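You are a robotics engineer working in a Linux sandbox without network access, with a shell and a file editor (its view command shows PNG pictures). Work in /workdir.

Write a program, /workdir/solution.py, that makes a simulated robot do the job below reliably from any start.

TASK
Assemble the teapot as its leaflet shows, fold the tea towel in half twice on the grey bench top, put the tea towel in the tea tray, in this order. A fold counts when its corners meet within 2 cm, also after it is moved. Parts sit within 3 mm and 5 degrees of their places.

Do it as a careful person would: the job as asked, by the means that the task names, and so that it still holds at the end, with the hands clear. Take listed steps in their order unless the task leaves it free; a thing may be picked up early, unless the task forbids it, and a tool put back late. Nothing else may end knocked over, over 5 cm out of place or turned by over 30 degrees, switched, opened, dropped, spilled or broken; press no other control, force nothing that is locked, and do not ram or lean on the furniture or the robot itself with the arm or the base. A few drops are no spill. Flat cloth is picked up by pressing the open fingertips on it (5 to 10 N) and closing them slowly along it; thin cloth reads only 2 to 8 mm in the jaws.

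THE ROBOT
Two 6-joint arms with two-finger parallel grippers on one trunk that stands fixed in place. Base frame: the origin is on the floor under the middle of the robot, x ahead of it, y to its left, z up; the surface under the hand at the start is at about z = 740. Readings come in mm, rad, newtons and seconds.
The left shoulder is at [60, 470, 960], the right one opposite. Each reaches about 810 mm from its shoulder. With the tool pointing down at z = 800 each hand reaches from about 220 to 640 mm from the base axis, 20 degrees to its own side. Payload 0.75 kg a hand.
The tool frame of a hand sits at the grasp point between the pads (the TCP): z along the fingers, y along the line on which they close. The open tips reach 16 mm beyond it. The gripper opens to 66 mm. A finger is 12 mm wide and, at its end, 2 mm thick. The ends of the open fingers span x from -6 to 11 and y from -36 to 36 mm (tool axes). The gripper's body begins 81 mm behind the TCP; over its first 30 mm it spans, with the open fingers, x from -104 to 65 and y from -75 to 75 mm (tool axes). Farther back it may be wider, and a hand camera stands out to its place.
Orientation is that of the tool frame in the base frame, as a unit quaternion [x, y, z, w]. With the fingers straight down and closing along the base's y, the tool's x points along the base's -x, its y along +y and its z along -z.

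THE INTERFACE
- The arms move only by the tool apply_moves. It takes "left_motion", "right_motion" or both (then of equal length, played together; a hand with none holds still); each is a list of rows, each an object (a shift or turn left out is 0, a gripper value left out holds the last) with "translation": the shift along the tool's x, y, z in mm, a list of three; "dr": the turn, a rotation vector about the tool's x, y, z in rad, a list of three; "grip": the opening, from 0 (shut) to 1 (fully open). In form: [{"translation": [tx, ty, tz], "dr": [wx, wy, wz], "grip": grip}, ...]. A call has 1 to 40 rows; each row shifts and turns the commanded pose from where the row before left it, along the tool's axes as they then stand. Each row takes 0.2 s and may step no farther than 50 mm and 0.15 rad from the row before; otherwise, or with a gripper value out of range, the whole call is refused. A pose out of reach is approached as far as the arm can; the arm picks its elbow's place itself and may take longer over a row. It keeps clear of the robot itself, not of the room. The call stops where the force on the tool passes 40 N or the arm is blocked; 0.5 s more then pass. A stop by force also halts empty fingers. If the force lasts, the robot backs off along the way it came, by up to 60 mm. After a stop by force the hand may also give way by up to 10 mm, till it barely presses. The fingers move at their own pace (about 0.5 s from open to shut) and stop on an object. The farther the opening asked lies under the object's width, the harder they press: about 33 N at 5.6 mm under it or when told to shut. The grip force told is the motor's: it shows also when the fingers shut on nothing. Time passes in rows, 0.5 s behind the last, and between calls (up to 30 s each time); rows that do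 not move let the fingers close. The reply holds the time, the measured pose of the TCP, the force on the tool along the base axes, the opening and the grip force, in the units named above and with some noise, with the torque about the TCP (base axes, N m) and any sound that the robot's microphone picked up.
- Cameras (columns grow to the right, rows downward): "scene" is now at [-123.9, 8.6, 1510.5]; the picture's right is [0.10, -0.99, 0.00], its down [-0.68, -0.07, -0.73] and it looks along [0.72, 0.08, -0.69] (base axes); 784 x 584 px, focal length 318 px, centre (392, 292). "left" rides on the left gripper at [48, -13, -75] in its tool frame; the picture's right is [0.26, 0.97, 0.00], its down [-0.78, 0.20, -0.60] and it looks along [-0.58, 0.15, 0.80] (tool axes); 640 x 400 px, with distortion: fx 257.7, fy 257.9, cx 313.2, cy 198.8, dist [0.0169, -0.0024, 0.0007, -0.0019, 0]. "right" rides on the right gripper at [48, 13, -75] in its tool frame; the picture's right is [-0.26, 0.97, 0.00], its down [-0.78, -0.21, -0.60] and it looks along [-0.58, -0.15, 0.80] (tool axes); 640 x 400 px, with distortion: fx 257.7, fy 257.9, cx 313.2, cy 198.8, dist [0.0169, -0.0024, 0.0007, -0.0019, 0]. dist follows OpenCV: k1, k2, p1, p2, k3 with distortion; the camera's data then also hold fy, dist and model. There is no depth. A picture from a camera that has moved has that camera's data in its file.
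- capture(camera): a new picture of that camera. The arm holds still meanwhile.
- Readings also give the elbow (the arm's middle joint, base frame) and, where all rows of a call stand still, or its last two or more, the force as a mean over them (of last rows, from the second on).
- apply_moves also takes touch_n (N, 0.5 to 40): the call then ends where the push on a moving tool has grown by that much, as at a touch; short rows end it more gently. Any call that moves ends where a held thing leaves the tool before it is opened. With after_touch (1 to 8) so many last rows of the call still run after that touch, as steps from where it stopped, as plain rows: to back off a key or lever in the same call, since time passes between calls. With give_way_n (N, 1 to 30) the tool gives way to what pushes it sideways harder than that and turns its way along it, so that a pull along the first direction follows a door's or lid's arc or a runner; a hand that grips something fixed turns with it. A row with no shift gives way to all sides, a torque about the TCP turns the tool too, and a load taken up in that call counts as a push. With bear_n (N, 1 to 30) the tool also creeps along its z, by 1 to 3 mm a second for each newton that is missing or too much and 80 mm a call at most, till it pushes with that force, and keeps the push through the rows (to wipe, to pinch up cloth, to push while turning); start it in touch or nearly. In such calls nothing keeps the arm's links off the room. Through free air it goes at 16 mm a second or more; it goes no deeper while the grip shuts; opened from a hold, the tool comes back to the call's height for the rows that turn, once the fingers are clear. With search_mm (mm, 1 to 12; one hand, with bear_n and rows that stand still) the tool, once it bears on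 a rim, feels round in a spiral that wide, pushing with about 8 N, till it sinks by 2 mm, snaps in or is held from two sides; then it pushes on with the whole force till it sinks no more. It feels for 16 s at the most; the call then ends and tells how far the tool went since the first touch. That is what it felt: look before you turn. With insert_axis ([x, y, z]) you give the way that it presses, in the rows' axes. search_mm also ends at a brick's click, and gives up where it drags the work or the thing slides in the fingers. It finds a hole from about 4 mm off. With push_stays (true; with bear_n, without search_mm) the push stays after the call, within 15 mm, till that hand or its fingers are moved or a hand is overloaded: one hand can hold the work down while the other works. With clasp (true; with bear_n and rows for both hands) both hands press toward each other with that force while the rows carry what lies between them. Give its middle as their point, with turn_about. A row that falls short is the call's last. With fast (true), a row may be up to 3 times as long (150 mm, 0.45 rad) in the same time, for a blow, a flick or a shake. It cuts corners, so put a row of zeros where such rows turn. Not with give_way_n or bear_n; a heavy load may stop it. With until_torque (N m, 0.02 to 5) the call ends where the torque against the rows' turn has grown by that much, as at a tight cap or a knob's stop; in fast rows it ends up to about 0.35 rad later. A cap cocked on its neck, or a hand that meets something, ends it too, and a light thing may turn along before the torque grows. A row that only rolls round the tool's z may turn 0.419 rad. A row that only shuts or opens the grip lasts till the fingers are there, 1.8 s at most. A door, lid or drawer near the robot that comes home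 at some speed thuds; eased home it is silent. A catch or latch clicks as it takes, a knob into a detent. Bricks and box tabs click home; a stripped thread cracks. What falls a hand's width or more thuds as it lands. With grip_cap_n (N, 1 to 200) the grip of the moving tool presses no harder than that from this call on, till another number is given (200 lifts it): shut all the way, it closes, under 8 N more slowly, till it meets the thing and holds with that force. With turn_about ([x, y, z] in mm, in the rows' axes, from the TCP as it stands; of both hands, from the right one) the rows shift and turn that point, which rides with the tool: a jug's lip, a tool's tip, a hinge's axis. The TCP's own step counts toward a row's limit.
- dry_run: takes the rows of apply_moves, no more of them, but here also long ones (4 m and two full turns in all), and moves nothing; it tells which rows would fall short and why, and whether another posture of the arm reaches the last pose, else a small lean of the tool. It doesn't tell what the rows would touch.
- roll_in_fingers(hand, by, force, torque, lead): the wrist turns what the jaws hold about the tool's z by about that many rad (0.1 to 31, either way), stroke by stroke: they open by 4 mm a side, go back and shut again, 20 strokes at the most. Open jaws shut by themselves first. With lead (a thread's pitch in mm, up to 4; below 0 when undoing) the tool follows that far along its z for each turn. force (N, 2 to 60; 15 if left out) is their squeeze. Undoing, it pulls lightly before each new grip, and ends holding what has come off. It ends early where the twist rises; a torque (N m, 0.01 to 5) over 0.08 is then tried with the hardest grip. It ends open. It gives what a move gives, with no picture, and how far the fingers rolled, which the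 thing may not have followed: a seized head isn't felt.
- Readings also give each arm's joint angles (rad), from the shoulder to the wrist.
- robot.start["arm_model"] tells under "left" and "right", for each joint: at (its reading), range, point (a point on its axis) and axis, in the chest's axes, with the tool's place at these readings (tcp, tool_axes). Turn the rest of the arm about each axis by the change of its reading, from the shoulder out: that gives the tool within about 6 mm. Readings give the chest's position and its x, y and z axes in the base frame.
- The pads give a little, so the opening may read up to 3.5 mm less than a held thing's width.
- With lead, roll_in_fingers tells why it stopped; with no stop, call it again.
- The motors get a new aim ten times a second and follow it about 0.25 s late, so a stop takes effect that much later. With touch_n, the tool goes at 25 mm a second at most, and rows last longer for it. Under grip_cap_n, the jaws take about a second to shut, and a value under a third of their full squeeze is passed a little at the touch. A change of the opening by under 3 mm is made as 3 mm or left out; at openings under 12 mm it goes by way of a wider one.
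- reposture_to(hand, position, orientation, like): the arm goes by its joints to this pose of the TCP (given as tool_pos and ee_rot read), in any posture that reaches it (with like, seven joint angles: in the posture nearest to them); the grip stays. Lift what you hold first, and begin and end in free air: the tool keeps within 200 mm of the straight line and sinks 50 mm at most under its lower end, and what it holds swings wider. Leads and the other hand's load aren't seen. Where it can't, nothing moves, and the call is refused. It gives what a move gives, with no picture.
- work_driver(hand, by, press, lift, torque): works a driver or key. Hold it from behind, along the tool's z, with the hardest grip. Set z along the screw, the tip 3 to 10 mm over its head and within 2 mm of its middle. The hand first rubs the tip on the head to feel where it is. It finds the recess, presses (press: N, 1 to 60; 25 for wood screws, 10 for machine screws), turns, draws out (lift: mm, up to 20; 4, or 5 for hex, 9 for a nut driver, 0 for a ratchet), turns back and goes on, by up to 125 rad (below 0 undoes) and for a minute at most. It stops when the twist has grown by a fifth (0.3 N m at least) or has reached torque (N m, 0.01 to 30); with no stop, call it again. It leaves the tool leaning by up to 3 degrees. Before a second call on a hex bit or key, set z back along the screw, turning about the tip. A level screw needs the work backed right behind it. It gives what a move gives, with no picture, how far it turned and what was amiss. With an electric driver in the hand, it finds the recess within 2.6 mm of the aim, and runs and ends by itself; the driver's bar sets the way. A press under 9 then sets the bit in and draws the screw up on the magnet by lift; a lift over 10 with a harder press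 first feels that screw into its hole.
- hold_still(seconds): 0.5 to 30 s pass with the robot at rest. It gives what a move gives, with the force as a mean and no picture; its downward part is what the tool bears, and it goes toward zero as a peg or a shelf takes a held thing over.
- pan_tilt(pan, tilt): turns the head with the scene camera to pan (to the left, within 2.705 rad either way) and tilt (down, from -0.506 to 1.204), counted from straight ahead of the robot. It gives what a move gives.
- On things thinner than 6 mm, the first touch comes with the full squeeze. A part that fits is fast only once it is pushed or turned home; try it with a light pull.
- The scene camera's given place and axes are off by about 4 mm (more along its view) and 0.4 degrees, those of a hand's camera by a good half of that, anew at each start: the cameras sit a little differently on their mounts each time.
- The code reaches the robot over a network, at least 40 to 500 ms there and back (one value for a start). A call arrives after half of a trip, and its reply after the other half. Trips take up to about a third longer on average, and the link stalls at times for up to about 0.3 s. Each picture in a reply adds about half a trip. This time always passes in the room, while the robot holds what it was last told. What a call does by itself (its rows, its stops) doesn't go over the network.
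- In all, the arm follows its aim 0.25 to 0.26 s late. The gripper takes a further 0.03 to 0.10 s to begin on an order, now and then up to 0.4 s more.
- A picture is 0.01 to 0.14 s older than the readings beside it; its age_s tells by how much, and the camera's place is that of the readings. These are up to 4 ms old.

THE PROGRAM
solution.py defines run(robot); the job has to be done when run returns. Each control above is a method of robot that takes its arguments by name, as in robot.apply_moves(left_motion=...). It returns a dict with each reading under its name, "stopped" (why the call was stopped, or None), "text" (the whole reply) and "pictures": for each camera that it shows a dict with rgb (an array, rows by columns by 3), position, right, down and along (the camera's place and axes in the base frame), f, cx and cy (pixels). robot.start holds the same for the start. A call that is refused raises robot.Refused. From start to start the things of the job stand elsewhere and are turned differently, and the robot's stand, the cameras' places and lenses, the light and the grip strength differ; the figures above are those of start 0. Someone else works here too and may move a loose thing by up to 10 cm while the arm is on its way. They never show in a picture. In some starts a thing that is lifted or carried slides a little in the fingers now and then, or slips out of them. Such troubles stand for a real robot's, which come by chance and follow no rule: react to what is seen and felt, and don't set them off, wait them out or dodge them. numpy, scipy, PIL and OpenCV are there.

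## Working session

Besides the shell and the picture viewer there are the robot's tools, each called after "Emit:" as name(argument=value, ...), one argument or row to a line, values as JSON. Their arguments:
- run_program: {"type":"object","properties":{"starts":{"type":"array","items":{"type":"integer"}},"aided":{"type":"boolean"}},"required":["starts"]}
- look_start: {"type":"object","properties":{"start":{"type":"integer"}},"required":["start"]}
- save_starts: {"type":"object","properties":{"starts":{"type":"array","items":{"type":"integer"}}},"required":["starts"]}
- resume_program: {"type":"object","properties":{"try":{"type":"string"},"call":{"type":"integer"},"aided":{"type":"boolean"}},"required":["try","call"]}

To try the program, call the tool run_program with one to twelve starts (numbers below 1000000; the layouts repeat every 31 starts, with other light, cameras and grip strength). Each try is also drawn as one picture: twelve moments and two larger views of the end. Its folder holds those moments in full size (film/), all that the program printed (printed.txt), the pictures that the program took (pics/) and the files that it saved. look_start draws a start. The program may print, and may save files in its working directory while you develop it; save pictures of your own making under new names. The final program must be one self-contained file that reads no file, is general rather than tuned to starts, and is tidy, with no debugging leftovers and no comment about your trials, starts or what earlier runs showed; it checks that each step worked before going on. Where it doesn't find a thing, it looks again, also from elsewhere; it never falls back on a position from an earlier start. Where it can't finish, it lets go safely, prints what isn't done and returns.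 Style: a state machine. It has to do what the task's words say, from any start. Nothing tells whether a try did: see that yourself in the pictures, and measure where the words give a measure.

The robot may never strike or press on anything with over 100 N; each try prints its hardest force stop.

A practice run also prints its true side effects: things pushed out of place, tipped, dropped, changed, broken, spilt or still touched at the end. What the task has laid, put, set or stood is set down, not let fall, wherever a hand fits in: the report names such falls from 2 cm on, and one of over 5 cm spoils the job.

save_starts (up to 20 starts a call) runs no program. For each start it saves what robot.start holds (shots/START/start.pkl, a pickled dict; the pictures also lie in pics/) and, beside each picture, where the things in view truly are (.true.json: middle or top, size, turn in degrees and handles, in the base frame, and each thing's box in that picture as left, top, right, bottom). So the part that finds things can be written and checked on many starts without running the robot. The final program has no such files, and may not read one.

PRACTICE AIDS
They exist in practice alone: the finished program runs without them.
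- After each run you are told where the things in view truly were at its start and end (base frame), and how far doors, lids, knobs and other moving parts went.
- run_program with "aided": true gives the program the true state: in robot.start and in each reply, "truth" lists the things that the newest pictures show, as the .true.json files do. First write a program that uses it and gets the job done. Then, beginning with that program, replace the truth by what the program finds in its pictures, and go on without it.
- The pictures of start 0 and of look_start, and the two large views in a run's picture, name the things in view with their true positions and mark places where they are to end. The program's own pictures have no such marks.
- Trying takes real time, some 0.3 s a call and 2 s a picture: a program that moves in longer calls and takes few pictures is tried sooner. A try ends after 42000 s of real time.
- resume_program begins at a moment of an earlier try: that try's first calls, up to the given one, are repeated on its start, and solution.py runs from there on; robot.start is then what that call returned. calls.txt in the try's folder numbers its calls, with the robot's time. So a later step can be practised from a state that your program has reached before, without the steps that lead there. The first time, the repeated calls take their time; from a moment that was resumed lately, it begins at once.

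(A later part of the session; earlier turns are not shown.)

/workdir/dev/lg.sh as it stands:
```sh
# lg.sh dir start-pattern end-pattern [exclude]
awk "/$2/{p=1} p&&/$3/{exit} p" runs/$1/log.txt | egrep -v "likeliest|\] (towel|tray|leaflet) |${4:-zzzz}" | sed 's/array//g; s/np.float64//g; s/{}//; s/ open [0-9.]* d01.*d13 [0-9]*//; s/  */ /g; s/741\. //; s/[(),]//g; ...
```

```bash
cd /workdir && cat src/60_grasp.py src/70_worker.py src/90_job.py
```

```text
# ---------------------------------------------------------------- holding the parts

# tips: height of the fingertips' lower corners on the part; aside: their distance from its axis;
# width: what they close on; gap: their opening beforehand; squeeze: their force in N;
# seat: height of its foot in the finished teapot; depth: how far it sinks in there; socket: the part that takes it.
Fit = namedtuple("Fit", "tips aside width gap squeeze seat depth socket")
FITS = {DISH: Fit(2.0, 0, 48.0, 64, 25, 6.0, 5, BASE),
        TEALIGHT: Fit(4.0, 0, 38.0, 54, 20, 10.0, 9, DISH),
        RING: Fit(27.0, 47.3, 3.4, 26, 25, 6.0, 7, BASE),
        TEAPOT: Fit(81.0, 0, 57.8, 66, 200, 45.0, 6, RING),
        STRAINER: Fit(53.0, 0, 58.0, 66, 20, 82.0, 55, TEAPOT),
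        LID: Fit(16.0, 0, 17.4, 40, 20, 141.0, 8, STRAINER)}
LEANS = np.array([*range(0, 51, 5), 53, 56, 59, 62]) * DEG


def grasp_pose(arm, part, foot, axes):
    fit = FITS[part]
    return tips_at(foot + (fit.tips + 6 * abs(axes[2, 0])) * UP + arm.sign * fit.aside * axes[:, 1], axes)


def collar_grasp(pose, axes):
    """The hand's pose with its jaws round the collar of the strainer, whichever way that lies."""
    return tips_at(pose[0] + 61 * pose[1][:, 2] + 9 * axes[:, 2], axes)


def on_edge(spot, axes):
    """The pose of the tilted strainer with the edge of its foot on a spot."""
    return spot + STRAINER.section[1, 0] * length(axes[:2, 2]) * UP, axes


def vantage(pose):
    """The pose from which the hand's camera sees well what the hand would hold at the given pose."""
    point, axes = pose
    return point + at_height(-45 * axes[:, 2], 50) + 20 * unit(at_height(axes[:, 0], 0)), axes


def hold_cost(arm, part, pose, obstacles):
    """How awkward it is to hold a part in this pose; infinite if it will not do."""
    poses = pose, vantage(pose), raised(pose, FITS[part].depth + 20)
    body, fingers = (pose[0][2] - BENCH + (boxes * pose[1][2]).min(1).sum(1).min()
                     for boxes in (BODY_BOXES, hand_boxes(FITS[part].gap)))
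    if body < 5 or fingers < -2 or not all(arm.reaches(each, margin=0.5) for each in poses):
        return np.inf
    gap = min(room(arm, each, FITS[part].gap, obstacles) for each in poses[:2])
    return 3 * max(20 - gap, 0) + 60 * (not all(map(arm.reaches, poses))) if gap > 4 else np.inf


def best_hold(arm, part, foot, lean, obstacles, headings=None, favourite=None):
    """The cost of the handiest hold on an upright part at a place, and its tool axes."""
    straight = bearing(foot - arm.shoulder) if favourite is None else favourite
    best = np.inf, None
    for heading in straight + np.arange(-135, 136, 15) * DEG if headings is None else headings:
        pose = grasp_pose(arm, part, foot, tool_axes(heading, lean))
        cost = (abs(lean) + 0.2 * abs(wrap(heading - straight))) / DEG + hold_cost(arm, part, pose, obstacles)
        if cost < best[0]:
            best = cost, pose[1]
    return best
# ---------------------------------------------------------------- looking and getting about

class Worker(Rig):
    """The robot with its cameras and what it knows of the bench."""

    def __init__(self, robot):
        super().__init__(robot)
        self.bench = Bench()
        self.scene_error = np.zeros(6)
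        self.first_scene = None

    def picture(self, camera):
        return self.robot.capture(camera=camera)["pictures"][camera]

    def hand_view(self, arm):
        return dbg_view(self.picture(arm.side), arm)  #DBG
        return View(self.picture(arm.side), arm)

    def overview(self, attempt=0):
        """The bench in the scene camera, with the hands out of the way and the head turned anew at each attempt."""
        self.park(*self.arms)
        self.robot.pan_tilt(pan=(0.05, 0.35, -0.15)[attempt % 3], tilt=0.88)
        view = View(self.picture("scene"))
        view.correct(self.scene_error)
        self.bench.read_flat_things(view)
        return view

    def travel(self, arm, goal, part=None, load=None, step=35.0):
        others = [hand_points(other.pose, other.opening) for other in self.arms if other is not arm]
        self.follow({arm: route(arm, goal, np.concatenate([self.bench.obstacles(part), *others]), load, step)})

    def park(self, *arms):
        """Take the hands up, back toward their shoulders, and aside."""
        ways = {}
        for arm in arms:
            if not arm.parked:
                point = arm.pose[0]
                out = at_height(point - arm.shoulder, 0)
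                high = at_height(arm.shoulder + unit(out) * min(length(out), 430), max(point[2], 1030))
                ways[arm] = [raised(arm.pose, np.clip(1000 - point[2], 0, 120)),
                             *((spot, arm.facing(spot)) for spot in (high, arm.rest))]
        if ways:
            self.together(*in_step(ways), step=40)

    def survey_pictures(self, arm, targets, swing):
        """Pictures of each target from two sides, with the joint angles at which they were taken."""
        shots = []
        for index, target in enumerate(targets):
            for side, best in ((1, 25), (-1, 50))[::(-1) ** index]:
                heading = bearing(target - arm.shoulder) + side * swing
                for slant in sorted(range(10, 70, 5), key=lambda slant: abs(slant - best - 1)):
                    axes = tool_axes(heading, min(slant - 25, 25) * DEG)
                    eye = at_height(target, 1010) - direction(heading) * (1010 - target[2]) * np.tan(slant * DEG)
                    pose = eye - axes @ arm.mount[0], axes
                    ahead = (eye - arm.shoulder) @ direction(bearing(target - arm.shoulder))
                    if ahead > 160 and arm.reaches(pose) and room(arm, pose, MAX_OPENING, self.bench.obstacles()) > 40:
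                        self.travel(arm, pose)
                        shots.append((self.picture(arm.side), arm.joints))
                        break
        self.park(arm)
        return shots

    def feel_bench(self, arm):
        """Touch down lightly at spots far apart; returns the joint angles and the height at each."""
        obstacles = self.bench.obstacles()
        poses = [tips_at(spot, arm.facing(spot)) for spot in self.bench.open_spots(60)]
        poses = [pose for pose in poses if arm.reaches(raised(pose, 60)) and arm.reaches(pose)
                 and room(arm, pose, MAX_OPENING, obstacles) > 20]
        touches, visited = [], [arm.shoulder * [1, 2, 1]]
        for _ in range(min(4, len(poses))):
            pose = max(poses, key=lambda pose: length(pose[0] - visited).min())
            self.travel(arm, raised(pose, 30))
            self.move(arm, raised(pose, 5), step=5)
            self.press([arm], 8)
            dbg("touch", arm.side, tips_of(pose), tips_of(arm.pose) - tips_of(pose), arm.force)  #DBG
            touches.append((arm, arm.joints, tips_of(pose)[2]))
            visited.append(pose[0])
            self.move(arm, raised(pose, 30), step=10)
        self.park(arm)
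        return touches

    def survey(self, attempt):
        """Find everything, and calibrate both arms on the parts."""
        self.grip(self.arms, MAX_OPENING)
        bench, scene = self.bench, self.overview(attempt)
        found = [scan(scene, part) for part in PARTS]
        missing = [s.part.name for s in found if s.merit < GOOD_MATCH]
        missing += [name for name in ("towel", "tray", "leaflet") if getattr(bench, name) is None]
        if missing:
            raise StepFailed("not found: " + ", ".join(missing))
        bench.feet = {s.part: s.foot for s in found}
        bench.handle = handle_bearing(scene, bench.feet[TEAPOT])
        views = []
        for arm in self.arms:
            targets = sorted(bench.feet.values(), key=lambda foot: length(foot - arm.shoulder))[:3 + attempt]
            shots = self.survey_pictures(arm, targets, (35 - 20 * attempt) * DEG)
            if len(shots) < 3:
                raise StepFailed(f"too few places for the {arm.side} hand to look from")
            calibrate_mount(arm, [picture for picture, _ in shots])
            views += [View(picture, arm, joints) for picture, joints in shots]
        calibration = Calibration(self.arms, scene, found)
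        calibration.add_views(views)
        for arm in self.arms:
            calibration.touches += self.feel_bench(arm)
        calibration.adjust()
        dbg("cal", [(a.offset / DEG, a.shoulder - a.given_shoulder, rotvec(a.stand) / DEG) for a in self.arms], np.array([tips_of(a.forward(q + a.offset))[2] - z for a, q, z in calibration.touches]))  #DBG
        bench.feet, self.scene_error, self.first_scene = calibration.feet, scene.error, scene
        bench.read_flat_things(scene)
        dbg("handle", bench.handle / DEG - 360, [(p.name, f[:2]) for p, f in bench.feet.items()])  #DBG


# ---------------------------------------------------------------- the job

class Job:
    """The state machine. Each state does one step, checks it and returns the next state."""

    STEPS = "assemble the teapot", "fold the tea towel", "fold it again", "put it in the tea tray"
    TRIES = 8           # so many failures without progress end the job
    PATIENCE = 60       # and so do so many states

    def __init__(self, robot):
        self.worker = worker = Worker(robot)
        self.assembly = Assembly(worker)
        self.first_fold, self.second_fold, self.tow = FirstFold(worker), SecondFold(worker), Tow(worker)
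        self.towel = self.goal = None
        self.to_do = list(self.STEPS)
        self.failures = self.slides = self.idle = 0
        self.on_failure = self.survey

    def run(self):
        state = self.survey
        while state:
            dbg("STATE", state.__name__); dbg_job(self, state)  #DBG
            self.idle += 1
            if self.idle > self.PATIENCE:
                state = self.give_up
            try:
                state = state()
            except Exception as failure:    # A refused call or a fit that breaks down is a failed step too.
                print(f"{state.__name__}: {failure}")
                dbg("FAILED", failure, "" if isinstance(failure, StepFailed) else __import__("traceback").format_exc())  #DBG
                state = None if state == self.give_up else self.again(self.on_failure)
        print("Not done: " + "; ".join(self.to_do) if self.to_do else "All done.")

    def again(self, state):
        """The state for another try, as long as tries are left."""
        self.failures += 1
        return state if self.failures < self.TRIES else self.give_up

    def note_progress(self):
        self.failures = self.slides = self.idle = 0

    def reached(self, steps_left):
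        """Note that the job has got this far."""
        if steps_left < len(self.to_do):
            del self.to_do[:len(self.to_do) - steps_left]
            self.note_progress()

    def overview(self):
        return self.worker.overview(max(self.failures - 1, 0))

    def survey(self):
        self.worker.survey(self.failures % 3)
        self.note_progress()
        self.on_failure = self.look_for_parts
        return self.go_to_part

    def look_for_parts(self):
        assembly = self.assembly
        if assembly.holding():
            assembly.put_back()
        elif assembly.over_seat():
            assembly.release(assembly.seat)
            return self.check_part
        assembly.hold = None
        assembly.look_around(self.overview())
        return self.go_to_part

    def go_to_part(self):
        self.assembly.plan()
        if not self.assembly.approach():
            return self.again(self.go_to_part)
        return self.next_part if self.assembly.check_seat() else self.pick_part

    def pick_part(self):
        self.assembly.pick()
        return self.seat_part if self.assembly.goal is None else self.hand_over

    def hand_over(self):
        self.assembly.set_down()
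        return self.go_to_part

    def seat_part(self):
        for radius in (1.5, 3.0):
            self.assembly.carry()
            if self.assembly.insert(radius):
                return self.check_part
        raise StepFailed(f"the {self.assembly.part.name} does not go into its seat")

    def check_part(self):
        self.assembly.find_part(14)
        return self.next_part if self.assembly.check_seat() else self.again(self.go_to_part)

    def next_part(self):
        self.note_progress()
        if len(self.assembly.built) < len(PARTS):
            return self.go_to_part
        self.reached(3)
        self.on_failure = self.let_go_of_towel
        return self.look_at_towel

    def look_at_towel(self):
        """See what shape the towel is in and where it lies, and choose the step that follows from that."""
        scene = self.overview()
        dbg_snap(self.worker, "scene", "see")  #DBG
        with suppress(StepFailed):
            self.assembly.find_stack(scene)
        self.towel = towel = find_towel(scene, self.worker.bench, self.towel.angle if self.towel else -np.pi / 2)
        if towel.size == FLAT:
            self.goal, near, step = self.first_fold.free_place(towel), 8, self.fold_once
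        elif towel.size == STRIP:
            self.reached(2)
            self.goal, near, step = self.second_fold.place(), 18, self.take_end
        elif towel.middle[2] < TRAY_FLOOR:
            self.reached(1)
            self.goal, near, step = self.tow.place(), 25, self.put_in_tray
        elif not self.tow.is_home(towel):
            self.goal, near, step = self.tow.berth, 0, self.give_up
        else:
            self.reached(0)
            return self.check_result
        return step if towel.is_near(self.goal, near, near / 2 * DEG) or self.slides >= 4 else self.slide_towel

    def slide_towel(self):
        self.slides += 1
        self.towel = self.tow.slide(self.towel, self.goal)
        return self.look_at_towel

    def fold_once(self):
        self.towel = self.first_fold.run(self.towel)
        return self.look_at_towel

    def take_end(self):
        self.second_fold.take(self.towel)
        return self.fold_again

    def fold_again(self):
        self.towel = self.second_fold.lay()
        return self.look_at_towel

    def put_in_tray(self):
        self.towel = self.tow.run(self.towel)
        return self.look_at_towel

    def check_result(self):
        """See that the folds have come through the move, and that the teapot still stands complete."""
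        flaws = ["fold the tea towel so that its corners meet"] if self.towel.splay > 20 else []
        self.to_do, self.on_failure = [self.STEPS[0], *flaws], self.check_result
        self.assembly.check_complete(self.overview())
        self.to_do = flaws

    def let_go_of_towel(self):
        self.slides = 0
        self.tow.let_go()
        return self.look_at_towel

    def give_up(self):
        if self.assembly.holding():
            self.assembly.put_back()
        if self.towel:
            self.tow.let_go()
        self.worker.park(*self.worker.arms)


def run(robot):
    return dbg_run(robot)  #DBG
    Job(robot).run()
```

```bash
cd /workdir && sh dev/lg.sh 077_start289 "plan strainer" "zzzzz" | head -90
```

```text
221 plan strainer left [290 -6.6 ] [-19 5 -65 5]
224 seen strainer 0.55 [618 283 740] 0.05 -132 TRUE [619 282 773] z [740 807] tilt 0 yaw -158
224 STATE pick_part
239 hold strainer 56.90 0.47 [617 282 750] 0.50 [-0.5 0.4 -0.3] TRUE [618 282 783] z [749 817] tilt 0 yaw -158
239 STATE hand_over
241 hold strainer 56.90 0.45 [287 -6.4 759] 0.61 [-0. -0.1 -0.2] TRUE [286 -6.0 794] z [760 828] tilt 0 yaw 155
246 STATE go_to_part
246 plan teapot left None [2 0 -90 0]
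249 seen teapot 0.83 [288 416 740] 0.11 -44.54 TRUE [288 416 786] z [740 832] tilt 0 yaw -89.0
249 STATE pick_part
256 hold teapot 57.70 0.76 [286 416 753] 0.38 [-0.6 0.3 0.1] TRUE [286 417 799] z [753 845] tilt 0 yaw -89.0
256 STATE seat_part
257 TEXT ['stopped in row 11 left hand: the held thing left the tool; the commanded pose is now the measured one']
257 FAILED stopped in row 11 left hand: the held thing left the tool; the commanded pose is now the measured one 
257 STATE look_for_parts
260 around teapot 0.77 [353 422 740 ] 0.00 20.02 TRUE [355 422 786] z [740 832] tilt 0 yaw -140
260 around lid 0.74 [ 549 -302 740 ] 0.00 -0.29 TRUE [548 -303 756] z [740 772] tilt 0 yaw 25.0
260 around warmer ring 0.65 [453 295 746 ] 0.01 18.33 TRUE [453 294 768] z [746 791] tilt 0 yaw -7.0
260 around strainer 0.39 [424 279 740 ] 0.00 26.55 TRUE [290 -6.0 774] z [741 808] tilt 0 yaw 155
260 stray 0.84 [312 -5. 740 ]
260 fallen 0.38 [257 -6.1 765] 85.30 0.00 TRUE [290 -6.0 774] z [741 808] tilt 0 yaw 155
260 STATE go_to_part
260 plan teapot left None [-50 0 -90 0]
263 seen teapot 0.86 [355 422 740] 0.13 -72.79 TRUE [355 422 786] z [740 832] tilt 0 yaw -140
263 STATE pick_part
270 hold teapot 57.70 0.73 [352 423 751 ] 0.68 [-0.6 0.2 0.1] TRUE [351 423 797] z [749 844] tilt 1 yaw -140
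270 STATE seat_part
271 TEXT ['stopped in row 7 left hand: the held thing left the tool; the commanded pose is now the measured one']
271 FAILED stopped in row 7 left hand: the held thing left the tool; the commanded pose is now the measured one 
271 STATE look_for_parts
274 around teapot 0.54 [366 426 740] 0.00 -127 TRUE [373 432 786] z [740 832] tilt 0 yaw -159
274 around lid 0.76 [ 549 -303 740 ] 0.00 -15.29 TRUE [548 -303 756] z [740 772] tilt 0 yaw 25.0
274 around warmer ring 0.71 [453 295 746 ] 0.01 21.30 TRUE [453 294 768] z [746 791] tilt 0 yaw -7.0
274 around strainer 0.40 [421 291 740 ] 0.00 30.45 TRUE [290 -6.0 774] z [741 808] tilt 0 yaw 155
274 stray 0.85 [312 -7.5 740 ]
274 fallen 0.40 [257 -6.3 765] 85.30 -0.00 TRUE [290 -6.0 774] z [741 808] tilt 0 yaw 155
274 STATE go_to_part
274 plan teapot left None [-70 0 -90 0]
277 seen teapot 0.88 [373 432 740] 0.11 -69.77 TRUE [373 432 786] z [740 832] tilt 0 yaw -159
277 STATE pick_part
284 hold teapot 57.70 0.78 [371 433 751] 0.76 [-0.5 0.5 0.1] TRUE [371 433 797] z [750 845] tilt 1 yaw -159
284 STATE seat_part
286 hold teapot 57.70 0.71 [453 444 811] 0.17 [ 0. 0. -0.] TRUE [453 444 857] z [810 904] tilt 0 yaw -179
286 stack? 0.63 1.00 [-0.6 1.7 -0. ]
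288 hold teapot 57.70 0.75 [453 295 810] 0.49 [-0. 0.1 0. ] TRUE [452 294 857] z [810 903] tilt 0 yaw -179
292 lowered [-0.2 0.4 1. ] 0 [ 0.5 -0.7 -0.9]
296 STATE check_part
297 seen teapot 0.81 [453 295 785] 0.14 -117 TRUE [452 295 831] z [785 877] tilt 0 yaw -179
297 SEATED teapot 0.81 [-0.4 0.9 0.1] 0.14 TRUE [452 295 831] z [785 877] tilt 0 yaw -179 TRUE [453 294 768] z [746 791] tilt 0 yaw -7.0
297 STATE next_part
297 STATE go_to_part
297 plan strainer right [290 -10.2 ] [0 -30 124 45]
301 seen strainer 0.29 [320 26.6 765] 85.31 -138 TRUE [290 -6.0 774] z [741 808] tilt 0 yaw 155
301 FAILED the strainer is not where it was 
301 STATE look_for_parts
304 around lid 0.73 [ 549 -302 740 ] 0.00 -3.27 TRUE [548 -303 756] z [740 772] tilt 0 yaw 25.0
304 around teapot 0.69 [451 294 785 ] 0.00 27.14 TRUE [452 295 831] z [785 877] tilt 0 yaw -179
304 around strainer 0.35 [ 499 -279 740 ] 0.00 -69.18 TRUE [290 -6.0 774] z [741 808] tilt 0 yaw 155
304 stray 0.84 [312 -5. 740 ]
304 fallen 0.38 [257 -6.3 765] 85.30 -0.01 TRUE [290 -6.0 774] z [741 808] tilt 0 yaw 155
304 STATE go_to_part
304 plan strainer right [290 -7.4 ] [0 -30 124 45]
307 seen strainer 0.30 [332 2.1 765] 85.31 -168 TRUE [290 -6.0 774] z [741 808] tilt 0 yaw 155
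307 FAILED the strainer is not where it was 
307 STATE look_for_parts
310 around lid 0.77 [ 549 -303 740 ] 0.00 -7.00 TRUE [548 -303 756] z [740 772] tilt 0 yaw 25.0
310 around teapot 0.73 [451 294 785 ] 0.00 38.58 TRUE [452 295 831] z [785 877] tilt 0 yaw -179
310 around strainer 0.37 [296 -6.8 740 ] 0.00 -3.02 TRUE [290 -6.0 774] z [741 808] tilt 0 yaw 155
310 stray 0.85 [312 -7.5 740 ]
310 fallen 0.38 [257 -5.1 765] 85.30 -0.00 TRUE [290 -6.0 774] z [741 808] tilt 0 yaw 155
310 STATE go_to_part
310 plan strainer left [290 -8.1 ] [0 -25 -5 45]
313 seen strainer 0.26 [330 -8.7 765] 85.32 168 TRUE [290 -6.0 774] z [741 808] tilt 0 yaw 155
313 FAILED the strainer is not where it was 
313 STATE look_for_parts
316 around lid 0.74 [ 548 -302 740 ] 0.00 -27.58 TRUE [548 -303 756] z [740 772] tilt 0 yaw 25.0
316 around teapot 0.69 [451 295 785] 0.00 20.15 TRUE [452 295 831] z [785 877] tilt 0 yaw -179
316 around strainer 0.37 [295 -5. 740 ] 0.00 -13.44 TRUE [290 -6.0 774] z [741 808] tilt 0 yaw 155
316 stray 0.85 [312 -5. 740 ]
316 fallen 0.34 [258 -18.5 765] 85.31 15.00 TRUE [290 -6.0 774] z [741 808] tilt 0 yaw 155
316 STATE go_to_part
316 plan strainer left [290 -6.6 ] [15 -45 -95 40]
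319 seen strainer 0.35 [316 1.4 765] 85.32 -167 TRUE [290 -6.0 774] z [741 808] tilt 0 yaw 155
319 STATE go_to_part
319 plan strainer left [290 -6.6 ] [12 0 25 -60]
322 seen strainer 0.42 [264 -9.8 765] 85.30 12.04 TRUE [290 -6.0 774] z [741 808] tilt 0 yaw 155
322 FAILED the strainer is not where it was 
322 STATE look_for_parts
325 around lid 0.75 [ 549 -302 740 ] 0.00 -16.06 TRUE [548 -303 756] z [740 772] tilt 0 yaw 25.0
325 around teapot 0.71 [450 294 785 ] 0.00 30.77 TRUE [452 295 831] z [785 877] tilt 0 yaw -179
```

```bash
cd /workdir && ls runs/077_start289/pics/*scene.png | tail -12; python - <<'E'
import cv2,glob
f=sorted(glob.glob('runs/077_start289/pics/*scene.png'))
im=cv2.imread(f[4]); print(f[4]); cv2.imwrite('/tmp/a.png',cv2.resize(im[120:520,100:700],None,fx=2,fy=2,interpolation=cv2.INTER_CUBIC))
E
cat src/50_bench.py
```

```text
runs/077_start289/pics/000_scene.png
runs/077_start289/pics/005_scene.png
runs/077_start289/pics/233_scene.png
runs/077_start289/pics/300_scene.png
runs/077_start289/pics/315_scene.png
runs/077_start289/pics/347_scene.png
runs/077_start289/pics/353_scene.png
runs/077_start289/pics/359_scene.png
runs/077_start289/pics/369_scene.png
runs/077_start289/pics/375_scene.png
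runs/077_start289/pics/381_scene.png
runs/077_start289/pics/315_scene.png
# ---------------------------------------------------------------- what stands on the bench

RED, WOOD = (-0.21, 0.77, 0.09), (-0.31, 0.34, 0.33)
TOWEL_SIZE = np.array([282.0, 402.0])
CLOTH = 1.0
TRAY_FLOOR = BENCH + 6
SQUARE = np.array([[-1, -1, 1], [1, -1, 1], [1, 1, 1], [-1, 1, 1]])
TOWEL_SHAPE = SQUARE * [*TOWEL_SIZE / 2, 2]
TRAY_SHAPE = SQUARE * [132, 101, 14]
LEAFLET_SHAPE = np.array([[0, -210, 0], [125, -210, 265], [125, 210, 265], [0, 210, 0]])
# The teapot's handle and spout: distance from its axis toward the handle, and height.
HANDLE = np.array([(68, 68), (80, 70), (93, 62), (95, 45), (90, 30), (75, 24)])
SPOUT = np.array([(-73, 32), (-81, 50), (-88, 68), (-95, 81)])
# Boxes round the hand, each from its lowest to its highest corner; for a finger, y counts outward from its pad.
FINGER_BOXES = np.array([[(-7, 0, 0), (12, 9, 16)], [(-14, 0, -20), (17, 18, 0)], [(-23, 0, -45), (22, 35, -20)],
                         [(-30, 0, -81), (22, 40, -45)]])
BODY_BOXES = np.array([[(-27, -75, -105), (24, 75, -81)], [(-104, -26, -135), (-30, 26, -95)],
                       [(24, -28, -95), (65, 28, -70)], [(-38, -38, -225), (38, 38, -105)]])
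FOREARM_RADIUS = 45
DECK = np.mgrid[172:173, -700:701:25, BENCH:870:30].reshape(3, -1).T
# Nearer than this line the robot's deck hides the bench from the scene camera.
SIGHT_LINE = np.mgrid[232:233, -700:701:20, BENCH:BENCH + 1].reshape(3, -1).T


def likeness(view, colour):
    return np.exp(-(((view.colour - colour) / [0.6, 0.22, 0.16]) ** 2).sum(2))


def along_sides(corners, count):
    shares = ((np.arange(count) + 0.5) / count)[:, None, None]
    return (corners + (np.roll(corners, -1, 0) - corners) * shares).reshape(-1, 3)


def inset(corners, point):
    """How far a point lies inside a convex outline whose corners run anticlockwise."""
    inward = np.cross(UP, unit(np.roll(corners, -1, 0) - corners))
    return ((point - corners) * inward).sum(1).min()


def contrast(view, image, outlines, margin=4):
    """For each rectangle, how much higher the image is just inside than just outside its sides."""
    sides = np.roll(outlines, -1, -2) - outlines
    rim = outlines + np.multiply.outer(np.linspace(0.05, 0.95, 10), sides)
    inward = margin * unit(np.roll(sides, -1, -2))
    steps = view.sample(image, view.project(rim + inward)) - view.sample(image, view.project(rim - inward))
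    return np.average(steps, (0, -1), weights=rim[..., 0] > SIGHT_LINE[0, 0])


def fit_rectangle(view, image, shape, nearest, most_turned):
    """The corners of the shape where it has the most contrast on the bench."""
    trials = np.mgrid[nearest:830:30, -720:721:30, -most_turned:most_turned + 1:10].reshape(3, -1).T
    for margin in (30, 12, 6, 4):
        outlines = np.array([shape @ rot_z(yaw * DEG).T + [x, y, BENCH] for x, y, yaw in trials])
        best = contrast(view, image, outlines, margin).argmax()
        trials = trials[best] + np.mgrid[-4:5, -4:5, -4:5].reshape(3, -1).T * [1, 1, 0.3] * margin / 4
    return outlines[best]


def handle_bearing(view, foot):
    angles = np.arange(0, 360, 2) * DEG
    match = 0
    for line, colour in ((HANDLE, GREEN), (SPOUT, CREAM)):
        points = np.array([foot + line[:, :1] * direction(angle) + line[:, 1:] * UP for angle in angles])
        beside = ~TEAPOT.hides(points.reshape(-1, 3) - foot + 150 * unit(points.reshape(-1, 3) - view.eye),
                               view.eye - foot).reshape(len(angles), -1)
        match += ((view.sample(likeness(view, colour), view.project(points)) - 0.3) * beside).sum(1)
    return angles[(match + np.roll(match, 1) + np.roll(match, -1)).argmax()]


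def surface(part, handle=0.0):
    """Points all over a part, in its own frame."""
    circle = np.array([direction(angle) for angle in np.arange(0, 360, 20) * DEG])
    points = [r * circle + z * UP for r, z in part.section[:part.section[:, 1].argmax() + 1]] + [[part.height * UP]]
    if part is TEAPOT:
        points += [[(r + 7 * np.sign(r)) * direction(handle) + (z + 7) * UP for r, z in (*HANDLE, *SPOUT)]]
    return np.concatenate(points)


class Bench:
    """Where things were last seen, and how much room they leave."""

    def __init__(self):
        self.feet = {}
        self.fallen = {}    # the axes of a part that lies on its side
        self.handle = 0.0
        self.towel = self.tray = self.leaflet = None

    @property
    def poses(self):
        return {part: (foot, self.fallen.get(part, UPRIGHT)) for part, foot in self.feet.items()}

    def note(self, part, foot, axes):
        self.feet[part] = foot
        self.fallen.pop(part, None)
        if axes[2, 2] < np.cos(FALLEN / 2):
            self.fallen[part] = axes

    def read_flat_things(self, view):
        paper = np.clip(view.colour[..., 0] / 0.25, 0, 1)
        cloth = cv2.morphologyEx(likeness(view, RED), cv2.MORPH_CLOSE, np.ones((15, 15)))
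        for name, image, *sought in (("towel", cloth, TOWEL_SHAPE, 250, 85),
                                     ("tray", likeness(view, WOOD), TRAY_SHAPE, 250, 85),
                                     ("leaflet", paper, LEAFLET_SHAPE, 550, 25)):
            found, known = fit_rectangle(view, image, *sought), getattr(self, name)
            dbg(name, found.mean(0), bearing(found[3] - found[0]) / DEG, contrast(view, image, found))  #DBG
            if contrast(view, image, found) > max(0.2, 0 if known is None else contrast(view, image, known)):
                setattr(self, name, found)

    def find_stray(self, view, earlier, part):
        """Where a lost part may lie: the spot that is neither bare bench nor as it was in an earlier picture."""
        grid = np.mgrid[200:900:2.5, -600:760:2.5, BENCH:BENCH + 1][..., 0].transpose(1, 2, 0)
        now, then = view.colour_at(grid), earlier.colour_at(grid)
        change = length(now - np.clip(now, cv2.erode(then, np.ones((5, 5))), cv2.dilate(then, np.ones((5, 5)))))
        known = np.zeros(view.clear.shape, np.uint8)
        for points in (self.leaflet, *(foot + surface(other, self.handle)
                                       for other, foot in self.feet.items() if other is not part)):
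            cv2.fillConvexPoly(known, cv2.convexHull(view.project(points).astype(np.int32)), 1)
        free = view.sample(cv2.dilate(known, np.ones((7, 7))), view.project(grid)) == 0
        new = np.clip(np.minimum(change, length(now)) / 0.1 - 0.4, 0, 1) * free * view.shows(grid) * earlier.shows(grid)
        _, share, _, spot = cv2.minMaxLoc(cv2.GaussianBlur(new, (0, 0), 10))
        dbg("stray", share, grid[spot[::-1]])  #DBG
        if share < 0.4:
            raise StepFailed(f"the {part.name} is not to be seen")
        return self.on_top(view.cast(view.project(grid[spot[::-1]]), BENCH + 5))

    def on_top(self, point):
        """The point put on the bench, the flat towel or the tray's floor, whichever is there."""
        on_tray, on_towel = (inset(outline, point) > 0 for outline in (self.tray, self.towel))
        return at_height(point, TRAY_FLOOR if on_tray else BENCH + CLOTH * on_towel)

    def open_spots(self, clearance, *without):
        """Points among the things, on the bare bench or well inside the flat towel, so far from each of them."""
        near = cKDTree(self.obstacles(*without)[:, :2])
        taken = np.array([*self.tray, *self.leaflet, *self.feet.values()])[:, 1]
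        grid = np.mgrid[290:620:30, taken.min():taken.max():30, BENCH:BENCH + 1].reshape(3, -1).T
        return [self.on_top(spot) for spot in grid
                if abs(inset(self.towel, spot)) > 45 and inset(self.tray, spot) < 0
                and near.query(spot[:2])[0] > clearance]

    def footprints(self):
        """Points round everything that the towel has to keep away from."""
        circle = np.array([direction(angle) for angle in np.arange(0, 360, 10) * DEG])
        return np.concatenate([SIGHT_LINE, along_sides(self.tray, 15), self.tray, along_sides(self.leaflet, 20),
                               self.leaflet, self.feet[BASE] + (BASE.radius + 2) * circle])

    def obstacles(self, *without):
        low, high = self.leaflet[[0, 3]], self.leaflet[[1, 2]]
        points = [DECK, along_sides(self.tray, 12) + 4 * UP]
        points += [along_sides(low + (high - low) * share, 15)[::2] for share in np.linspace(0, 1, 12)]
        points += [along_sides(self.leaflet, 15)]
        points += [foot + surface(part, self.handle) @ axes.T
                   for part, (foot, axes) in self.poses.items() if part not in without]
        return np.concatenate(points)


def hand_boxes(opening):
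    return np.sort(np.concatenate([*on_fingers(FINGER_BOXES, opening), BODY_BOXES]), axis=1)


def hand_points(pose, opening):
    """Points all over the hand."""
    shares = np.mgrid[0:1:5j, 0:1:7j, 0:1:4j].reshape(3, -1).T
    return pose[0] + np.concatenate([low + (high - low) * shares for low, high in hand_boxes(opening)]) @ pose[1].T


def room(arm, pose, opening, obstacles):
    """The least distance from the hand and forearm to the obstacles."""
    points = (obstacles - pose[0]) @ pose[1]
    gaps = [length(points - np.clip(points, low, high)).min() for low, high in hand_boxes(opening)]
    elbow, wrist = arm.chain(arm.inverse(pose))[:2]
    shares = np.clip((obstacles - elbow) @ (wrist - elbow) / FOREARM ** 2, 0, 1)
    return min(*gaps, length(obstacles - elbow - shares[:, None] * (wrist - elbow)).min() - FOREARM_RADIUS)


def tool_axes(heading, lean, slant=0.0):
    """The fingers point down, leaning toward the heading and slanting to its right, and close across it."""
    return rot_z(heading) @ rot_y(-lean) @ TOOL_DOWN @ rot([slant, 0, 0])


def route(arm, goal, obstacles, load=None, step=30.0):
    """A path to the goal that rises only as far as needed. load: points of a held thing, in the tool frame."""
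    near = cKDTree(obstacles)

    def free(pose):
        return (room(arm, pose, arm.opening, obstacles) > 18
                and (load is None or near.query(pose[0] + load @ pose[1].T)[0].min() > 15))

    line = arm.line(goal, step)
    line = [arm.pose] + (arm.sweep(goal, len(line)) if any(map(arm.cramped, line)) else line)
    lifts = np.array([next((lift for lift in range(0, 300, 15) if free(raised(pose, lift))), 300) for pose in line])
    lifts = np.minimum(np.maximum.accumulate(lifts), np.maximum.accumulate(lifts[::-1])[::-1])
    lifts = np.max([lifts, np.append(lifts[1:], 0), np.append(0, lifts[:-1])], axis=0)
    path = line[:1]
    for pose in [*map(raised, line, lifts), goal]:
        if len(path) == 1 or not all(map(np.allclose, pose, path[-1])):
            path += arm.line(pose, 1.4 * step, path[-1])
    return path[1:]
```

View /tmp/a.png

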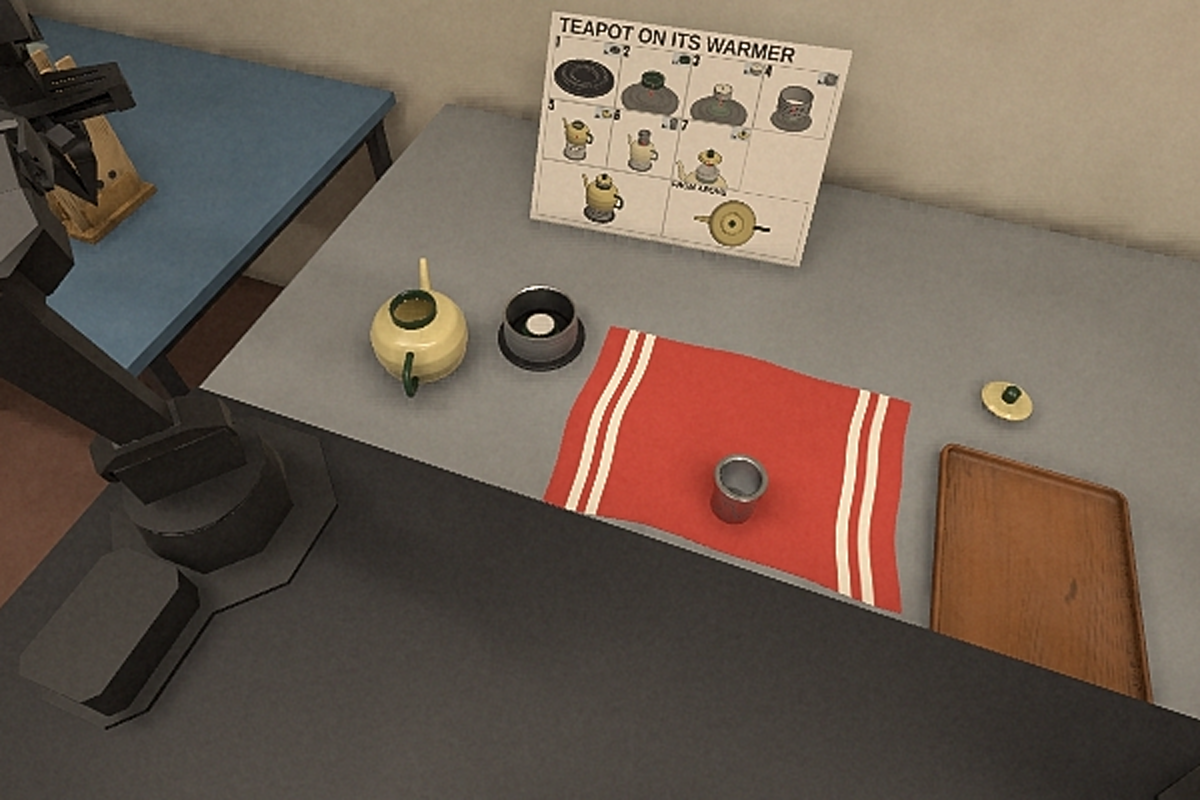

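```bash
cd /workdir && sh dev/lg.sh 077_start291 "plan strainer" "zzzzz" | head -50; cat dev/ins.py
```

```text
225 plan strainer left None [8 0 -15 0]
228 seen strainer 0.53 [452 525 740] 0.02 -44.86 TRUE [452 526 773] z [740 807] tilt 0 yaw -83.0
228 STATE pick_part
236 hold strainer 57.10 0.47 [453 525 753] 0.40 [-0.6 0.2 -0. ] TRUE [453 526 787] z [753 821] tilt 0 yaw -84.0
236 STATE seat_part
238 hold strainer 57.10 0.61 [463 358 926] 0.10 [0.1 0.2 0. ] TRUE [463 358 960] z [926 994] tilt 0 yaw -106
238 stack? 0.76 0.95 [-1.2 0.1 -0. ]
240 hold strainer 57.10 0.61 [491 350 895] 0.38 [ 0.2 -0.1 0.1] TRUE [491 350 929] z [895 962] tilt 0 yaw -106
246 off {'left': [ 2.7 -0.  6.7]}
246 lowered [ 2.7 -0. 6.7] 48 [-2.4 1.1 9. ]
247 circled [-2.3 -0.7 0.6] [ 1.2 -1.6 0.6]
248 hold strainer 57.10 0.60 [503 345 872] 15.07 [-14.2 0.2 -1.9] TRUE [491 349 906] z [869 943] tilt 6 yaw -106
249 off {'left': [-2.2 2.3 -9. ]}
251 hold strainer 57.10 0.58 [463 359 926] 0.48 [-0.1 0.3 0.1] TRUE [460 360 961] z [923 1000] tilt 9 yaw -106
251 stack? 0.69 0.45 [ 1.7 -1.1 0. ]
253 hold strainer 57.10 0.56 [489 350 897] 0.25 [-0.2 -0.4 0.1] TRUE [486 352 932] z [894 971] tilt 9 yaw -106
258 lowered [ 2.5 -0.8 2.7] 48 [ 6.4 -0.9 11.1]
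259 circled [-0.9 0.5 2.1] [ 6.5 -1.8 4.2]
260 hold strainer 57.10 0.52 [492 349 872 ] 0.46 [-1.2 -0.3 -0.3] TRUE [487 352 910] z [870 949] tilt 11 yaw -107
261 off {'left': [ 2.4 -0.5 11.3]}
265 STATE check_part
266 seen strainer 0.22 [493 351 822 ] 0.00 -54.76 TRUE [503 346 898] z [856 939] tilt 72 yaw -110
266 FAILED the strainer is not where it was 
266 STATE look_for_parts
269 around lid 0.70 [ 665 -459 740 ] 0.00 0.63 TRUE [664 -460 756] z [740 772] tilt 0 yaw 72.0
269 around teapot 0.66 [490 349 785 ] 0.00 44.77 TRUE [492 349 831] z [785 877] tilt 0 yaw -179
269 around strainer 0.33 [ 606 -425 740 ] 0.00 -41.91 TRUE [503 346 898] z [856 939] tilt 72 yaw -110
269 stray 0.38 [580 295 740]
269 FAILED the strainer is not to be seen 
269 STATE look_for_parts
271 around lid 0.77 [ 666 -460 740 ] 0.00 -17.10 TRUE [664 -460 756] z [740 772] tilt 0 yaw 72.0
271 around teapot 0.69 [491 349 785] 0.00 34.38 TRUE [492 349 831] z [785 877] tilt 0 yaw -179
271 around strainer 0.32 [ 607 -423 740 ] 0.00 -78.16 TRUE [503 346 898] z [856 939] tilt 72 yaw -110
271 stray 0.41 [585 295 740]
271 fallen 0.10 [552 297 764] 85.30 -15.00 TRUE [503 346 898] z [856 939] tilt 72 yaw -110
271 STATE go_to_part
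271 plan strainer left [350 49.8 ] [-15 5 80 5]
273 off {'left': [ 5.1 -23.3 31.4]}
274 seen strainer 0.11 [611 307 764] 85.30 -149 TRUE [618 99.0 767] z [724 811] tilt 85 yaw -176
274 FAILED the strainer is not where it was 
274 STATE look_for_parts
277 around lid 0.67 [ 664 -458 740 ] 0.00 -23.16 TRUE [664 -460 756] z [740 772] tilt 0 yaw 72.0
277 around teapot 0.25 [533 261 785 ] 0.00 -155 TRUE [575 255 802] z [688 915] tilt 85 yaw -148
277 FAILED the teapot is not to be seen 
277 STATE look_for_parts
279 around lid 0.69 [ 665 -459 740 ] 0.00 -18.55 TRUE [664 -460 756] z [740 772] tilt 0 yaw 72.0
279 around teapot 0.23 [533 262 785 ] 0.00 -104 TRUE [575 255 802] z [688 915] tilt 85 yaw -148
279 FAILED the teapot is not to be seen 
279 STATE look_for_parts
281 around lid 0.76 [ 666 -460 740 ] 0.00 -26.27 TRUE [664 -460 756] z [740 772] tilt 0 yaw 72.0
import sys,re,numpy as np
def vec(s): return np.array([float(x) for x in re.findall(r'-?\d+\.?\d*',s)])
name=sys.argv[1]
for d in sys.argv[2:]:
    pot=None;out=[];on=False
    for l in open(d+'/log.txt'):
        l=l.split('] ',1)[-1];B=re.findall(r'\[[^\[\]]*\]',l)
        if l.startswith('seen teapot'): seenpot=vec(B[0]);pot=vec(B[1]) if len(B)>1 else None
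        if l.startswith('plan '): on=l.startswith('plan '+name);plan=B[-1]
        if not on: continue
        if l.startswith('hold'): hold=vec(B[0]);true=vec(B[2]) if len(B)>2 else None;tilt=re.findall(r'tilt (\d+)',l)
        if l.startswith('stack?'): st=vec(B[0])[:2]
        if l.startswith('lowered'):
            e=((true-hold)-(pot-seenpot))[:2].round(1) if true is not None and pot is not None else ''
            out.append(f'{plan} e{e} st{st} low{B[0]}')
        if l.startswith('circled'): out.append('CIRC'+B[0])
        if l.startswith('hold') and out and tilt and int(tilt[0])>1: out.append('tilt'+tilt[0])
        if l.startswith('SEATED'): on=False
    if out: print(d[5:].replace('start',''),re.sub(' +',' ',' '.join(out)))
```

```bash
cd /workdir && cat src/10_arm.py
```

```text
# ---------------------------------------------------------------- arms

UPPER_ARM, FOREARM, HAND = 305.85, 300.0, 199.7
MAX_OPENING = 66.0
FINGERTIP = np.array([3.5, 0.0, 16.0])
TOOL_DOWN = np.diag([-1.0, 1.0, -1.0])
CAMERA_MOUNT = {"left": ([47.72, -12.53, -76.33], [-0.5437, -0.4186, 1.2640]),
                "right": ([48.93, 12.48, -74.88], [-0.4482, -0.5821, 1.7588])}


class Arm:
    """Kinematics, calibration and friction state of one arm. A pose is (point, axes)."""

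    def __init__(self, side):
        self.side = side
        self.sign = 1 if side == "left" else -1
        self.shoulder = self.given_shoulder = np.array([60.0, 470.0 * self.sign, 960.0])
        self.rest = np.array([230.0, 660.0 * self.sign, 1060.0])     # out of the scene camera's way
        self.stand = np.eye(3)      # how the arm is tilted on its shoulder
        self.mount = (np.array(CAMERA_MOUNT[side][0]), rot(CAMERA_MOUNT[side][1]))
        self.joints = np.zeros(6)   # as the motors read them
        self.offset = np.zeros(6)   # true angle minus reading
        self.slack = np.zeros(6)    # where each aim stands in its friction band, -1 to 1
        self.trend = np.zeros(6)    # which way each joint was last sent, -1 to 1
        self.opening = MAX_OPENING
        self.force = np.zeros(3)

    def chain(self, q):
        """Elbow, wrist, TCP and tool axes at the joint angles q."""
        upper = self.stand @ rot_z(q[0]) @ rot_y(q[1])
        fore = upper @ rot_y(q[2])
        axes = fore @ rot_z(q[3]) @ rot_y(q[4]) @ rot_z(q[5])
        elbow = self.shoulder + UPPER_ARM * upper[:, 2]
        wrist = elbow + FOREARM * fore[:, 2]
        return elbow, wrist, wrist + HAND * axes[:, 2], axes

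    def forward(self, q):
        return self.chain(q)[2:]

    def inverse(self, pose):
        """The joint angles for a pose; toward one that is too far, the elbow still stays a little bent."""
        return self.angles((pose[0] - self.shoulder) @ self.stand, self.stand.T @ pose[1], 20 * DEG)

    @staticmethod
    def angles(point, axes, least_bend=0.0):
        """The joint angles for a pose given in the shoulder's frame."""
        wrist = point - HAND * axes[:, 2]
        cosine = (wrist @ wrist - UPPER_ARM ** 2 - FOREARM ** 2) / (2 * UPPER_ARM * FOREARM)
        elbow = np.arccos(np.clip(cosine, -1, np.cos(least_bend)))
        waist = bearing(wrist)
        shoulder = (np.arctan2(length(wrist[:2]), wrist[2])
                    - np.arctan2(FOREARM * np.sin(elbow), UPPER_ARM + FOREARM * np.cos(elbow)))
        rest = (rot_z(waist) @ rot_y(shoulder + elbow)).T @ axes
        twist = wrap(np.arctan2(rest[1, 2], rest[0, 2]), np.pi)
        rest = rot_z(-twist) @ rest
        return np.array([waist, shoulder, elbow, twist,
                         np.arctan2(rest[0, 2], rest[2, 2]), np.arctan2(rest[1, 0], rest[1, 1])])

    def cramped(self, pose):
        """Whether the hand comes near the arm's own foot or the wrist nearly straight."""
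        return length((pose[0] - self.shoulder)[:2]) < 165 or self.inverse(pose)[4] < 6 * DEG

    def reaches(self, pose, margin=2.0):
        """Whether the pose keeps clear of the joints' ends and of a straight elbow or wrist."""
        q = self.inverse(pose) / DEG
        return (q[1] < 81.3 - margin and 27 < q[2] < 158 and abs(q[3]) < 87 - 6 * margin
                and 5 + 3 * margin < q[4] < 125 - 5 * margin and abs(q[5]) < 166 and not self.cramped(pose))

    @property
    def pose(self):
        return self.forward(self.joints + self.offset)

    @property
    def parked(self):
        return length(self.pose[0] - self.rest) < 30

    def facing(self, point, lean=0.0, roll=0.0):
        """Tool axes pointing down at a point, leaning away from the shoulder."""
        return rot_z(bearing(point - self.shoulder)) @ rot_y(-lean) @ rot_z(roll) @ TOOL_DOWN

    @staticmethod
    def friction(q):
        """Sag under gravity and half the width of the friction band, for each joint."""
        fore, hand = np.sin(q[1] + q[2]), np.sin(q[1] + q[2] + q[4])
        load = np.sin(q[1]) + 0.76 * fore + 0.19 * hand
        sag = np.array([0, 14.2 * load, 9.2 * fore, 0, 5.2 * hand, 0])
        band = np.array([2.2, 4.3 + 6.6 * abs(load), 5.5, 2.1, 2.6, 2.1])
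        return sag / 1000, band / 1000

    def aim(self, q, slack):
        sag, band = self.friction(q)
        return q - sag + slack * band

    def aims(self, path):
        """Joint aims that take the tool along the path, beginning with the present aim."""
        q, goals = self.joints, [self.inverse(pose) - self.offset for pose in path]
        slack = np.where((goals[0] - q) * self.trend > 0, self.trend, self.slack)
        aims = [self.aim(q, slack)]
        for index, goal in enumerate(goals):
            ahead = np.clip(slack + (goal - q) / 0.0005, -1, 1)
            if index == 0:
                aims.append(self.aim(q, slack + 0.8 * (ahead - slack)))
            q, slack = goal, ahead
            aims.append(self.aim(q, slack))
        self.trend = slack
        return np.array(aims)

    def read(self, reply, aim=None):
        """Take in the readings, and work out where the last aim stands in the friction band."""
        side = self.side
        axes = Rotation.from_quat(reply[side + "_ee_rot"]).as_matrix()
        self.joints = self.angles(reply[side + "_tool_pos"] - self.given_shoulder, axes)
        self.opening = reply[side + "_gripper_width"]
        self.force = np.array(reply[side + "_ft_force"])
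        if aim is not None:
            sag, band = self.friction(self.joints)
            self.slack = np.clip((aim - self.joints + sag) / band, -1, 1)

    def line(self, goal, step=30.0, start=None, count=None):
        """Poses along a straight line; the hand turns the way that its wrist allows."""
        point, axes = start = start or self.pose
        change = self.inverse(goal) - self.inverse(start)
        yaw = rotvec(goal[1] @ axes.T)[2]
        yaw += 2 * np.pi * np.round((change[0] - change[5] - yaw) / (2 * np.pi))
        rest = rotvec(rot_z(-yaw) @ goal[1] @ axes.T)
        turn = abs(yaw) + length(rest)
        count = count or int(np.ceil(max(length(goal[0] - point) / step, turn / min(0.12, step / 150), 1)))
        return [(point + (goal[0] - point) * t, rot_z(yaw * t) @ rot(rest * t) @ axes)
                for t in np.arange(1, count + 1) / count]

    def sweep(self, goal, count):
        """Poses on the way to the goal with each joint turning evenly."""
        return [self.forward(q) for q in np.linspace(self.inverse(self.pose), self.inverse(goal), count + 1)[1:]]


def tips_of(pose):
    return pose[0] + pose[1] @ FINGERTIP


def tips_at(point, axes):
    return point - axes @ FINGERTIP, axes


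def raised(pose, height):
    return pose[0] + height * UP, pose[1]


def withdrawn(pose, distance):
    return pose[0] - distance * pose[1][:, 2], pose[1]


def in_step(ways):
    """Each arm's poses, regrouped as goals that hold one pose for every arm."""
    return [dict(zip(ways, poses)) for poses in zip(*ways.values())]


def rows_between(poses):
    return [{"translation": (a[1].T @ (b[0] - a[0])).tolist(), "dr": rotvec(a[1].T @ b[1]).tolist()}
            for a, b in zip(poses, poses[1:])]


class Rig:
    """The robot's motions, in true poses."""

    def __init__(self, robot):
        self.robot = robot
        self.left, self.right = self.arms = Arm("left"), Arm("right")
        for arm in self.arms:
            arm.read(robot.start)

    def play(self, rows, aims=None, **options):
        """One call of apply_moves; aims are the joint aims at which its rows end."""
        reply = self.robot.apply_moves(**{arm.side + "_motion": rows[arm] for arm in rows}, **options)
        dbg_reply(reply, rows, options)  #DBG
        stopped = reply["stopped"]
        for arm in self.arms:
            arm.read(reply, (aims or {}).get(arm))
            if stopped and arm in rows:
                arm.read(reply, arm.joints)
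                arm.trend = arm.slack
        if stopped:
            raise StepFailed(stopped)

    def follow(self, paths, opening=None):
        """Move the arms together along paths of equal length, with the jaws going evenly to an opening if given."""
        aims = {arm: arm.aims(path) for arm, path in paths.items()}
        parts = 1
        for arm in aims:
            rows = rows_between([arm.forward(q) for q in aims[arm]])
            parts = np.maximum(parts, [max(length(np.array(row["translation"])) / 46,
                                           length(np.array(row["dr"])) / 0.14) for row in rows])
        rows = {}
        for arm, coarse in aims.items():
            fine = [coarse[0]]
            for a, b, n in zip(coarse, coarse[1:], np.ceil(parts).astype(int)):
                fine += [a + (b - a) * (k + 1) / n for k in range(n)]
            aims[arm] = fine[1:] + fine[-1:] * 2
            rows[arm] = rows_between([arm.forward(q) for q in fine]) + [{}, {}]
            if opening:
                for row, gap in zip(rows[arm], np.linspace(arm.opening, opening, len(fine))[1:]):
                    row["grip"] = gap / MAX_OPENING
        for first in range(0, len(rows[arm]), 40):
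            batch = slice(first, first + 40)
            self.play({arm: rows[arm][batch] for arm in rows}, {arm: aims[arm][batch][-1] for arm in rows})

    def move(self, arm, *poses, step=30.0, **options):
        """Move one arm in straight lines through the poses."""
        path = [arm.pose]
        for pose in poses:
            path += arm.line(pose, step, path[-1])
        self.follow({arm: path[1:]}, **options)

    def together(self, *goals, step=30.0):
        """Move the arms in step through the goals, each of which holds a pose for every arm."""
        paths = {arm: [arm.pose] for arm in goals[0]}
        for goal in goals:
            count = max(len(arm.line(goal[arm], step, path[-1])) for arm, path in paths.items())
            for arm, path in paths.items():
                path += arm.line(goal[arm], start=path[-1], count=count)
        self.follow({arm: path[1:] for arm, path in paths.items()})

    def shift(self, arm, by, **options):
        point, axes = arm.pose
        self.move(arm, (point + by, axes), **options)

    def settle(self, arm, pose, tolerance=1.0, step=15.0):
        """Move to the pose and correct until the readings agree with it."""
        for _ in range(5):
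            if length(arm.pose[0] - pose[0]) < tolerance:
                break
            self.move(arm, pose, step=step)
            if arm.pose[0][2] > pose[0][2] + 4 and arm.force[2] > 7:
                self.shift(arm, 15 * UP, step=3)
                raise StepFailed(f"the {arm.side} hand has come down on something")

    def press(self, arms, force):
        """Sink in short steps until each hand pushes down with this force; the arms are stiffer close in."""
        for _ in range(14):
            steps = {arm: -UP * max(length((arm.pose[0] - arm.shoulder)[:2]) / 280, 1.2)
                     for arm in arms if arm.force[2] < force}
            if not steps:
                return
            self.play({arm: [{"translation": (step @ arm.pose[1]).tolist()}, {}, {}] for arm, step in steps.items()})
        raise StepFailed("the fingers found nothing to press on")

    def stroke(self, shifts, openings):
        """Shift each hand evenly while its jaws go through these openings."""
        self.play({arm: [{"translation": (shift @ arm.pose[1] / len(openings)).tolist(), "grip": opening / MAX_OPENING}
                         for opening in openings] + [{}, {}] for arm, shift in shifts.items()})

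    def grip(self, arms, *openings, **options):
        """Take the jaws through these openings, in mm."""
        rows = [{"grip": float(np.clip(opening / MAX_OPENING, 0, 1))} for opening in openings] + [{}]
        self.play({arm: rows for arm in arms}, **options)
```

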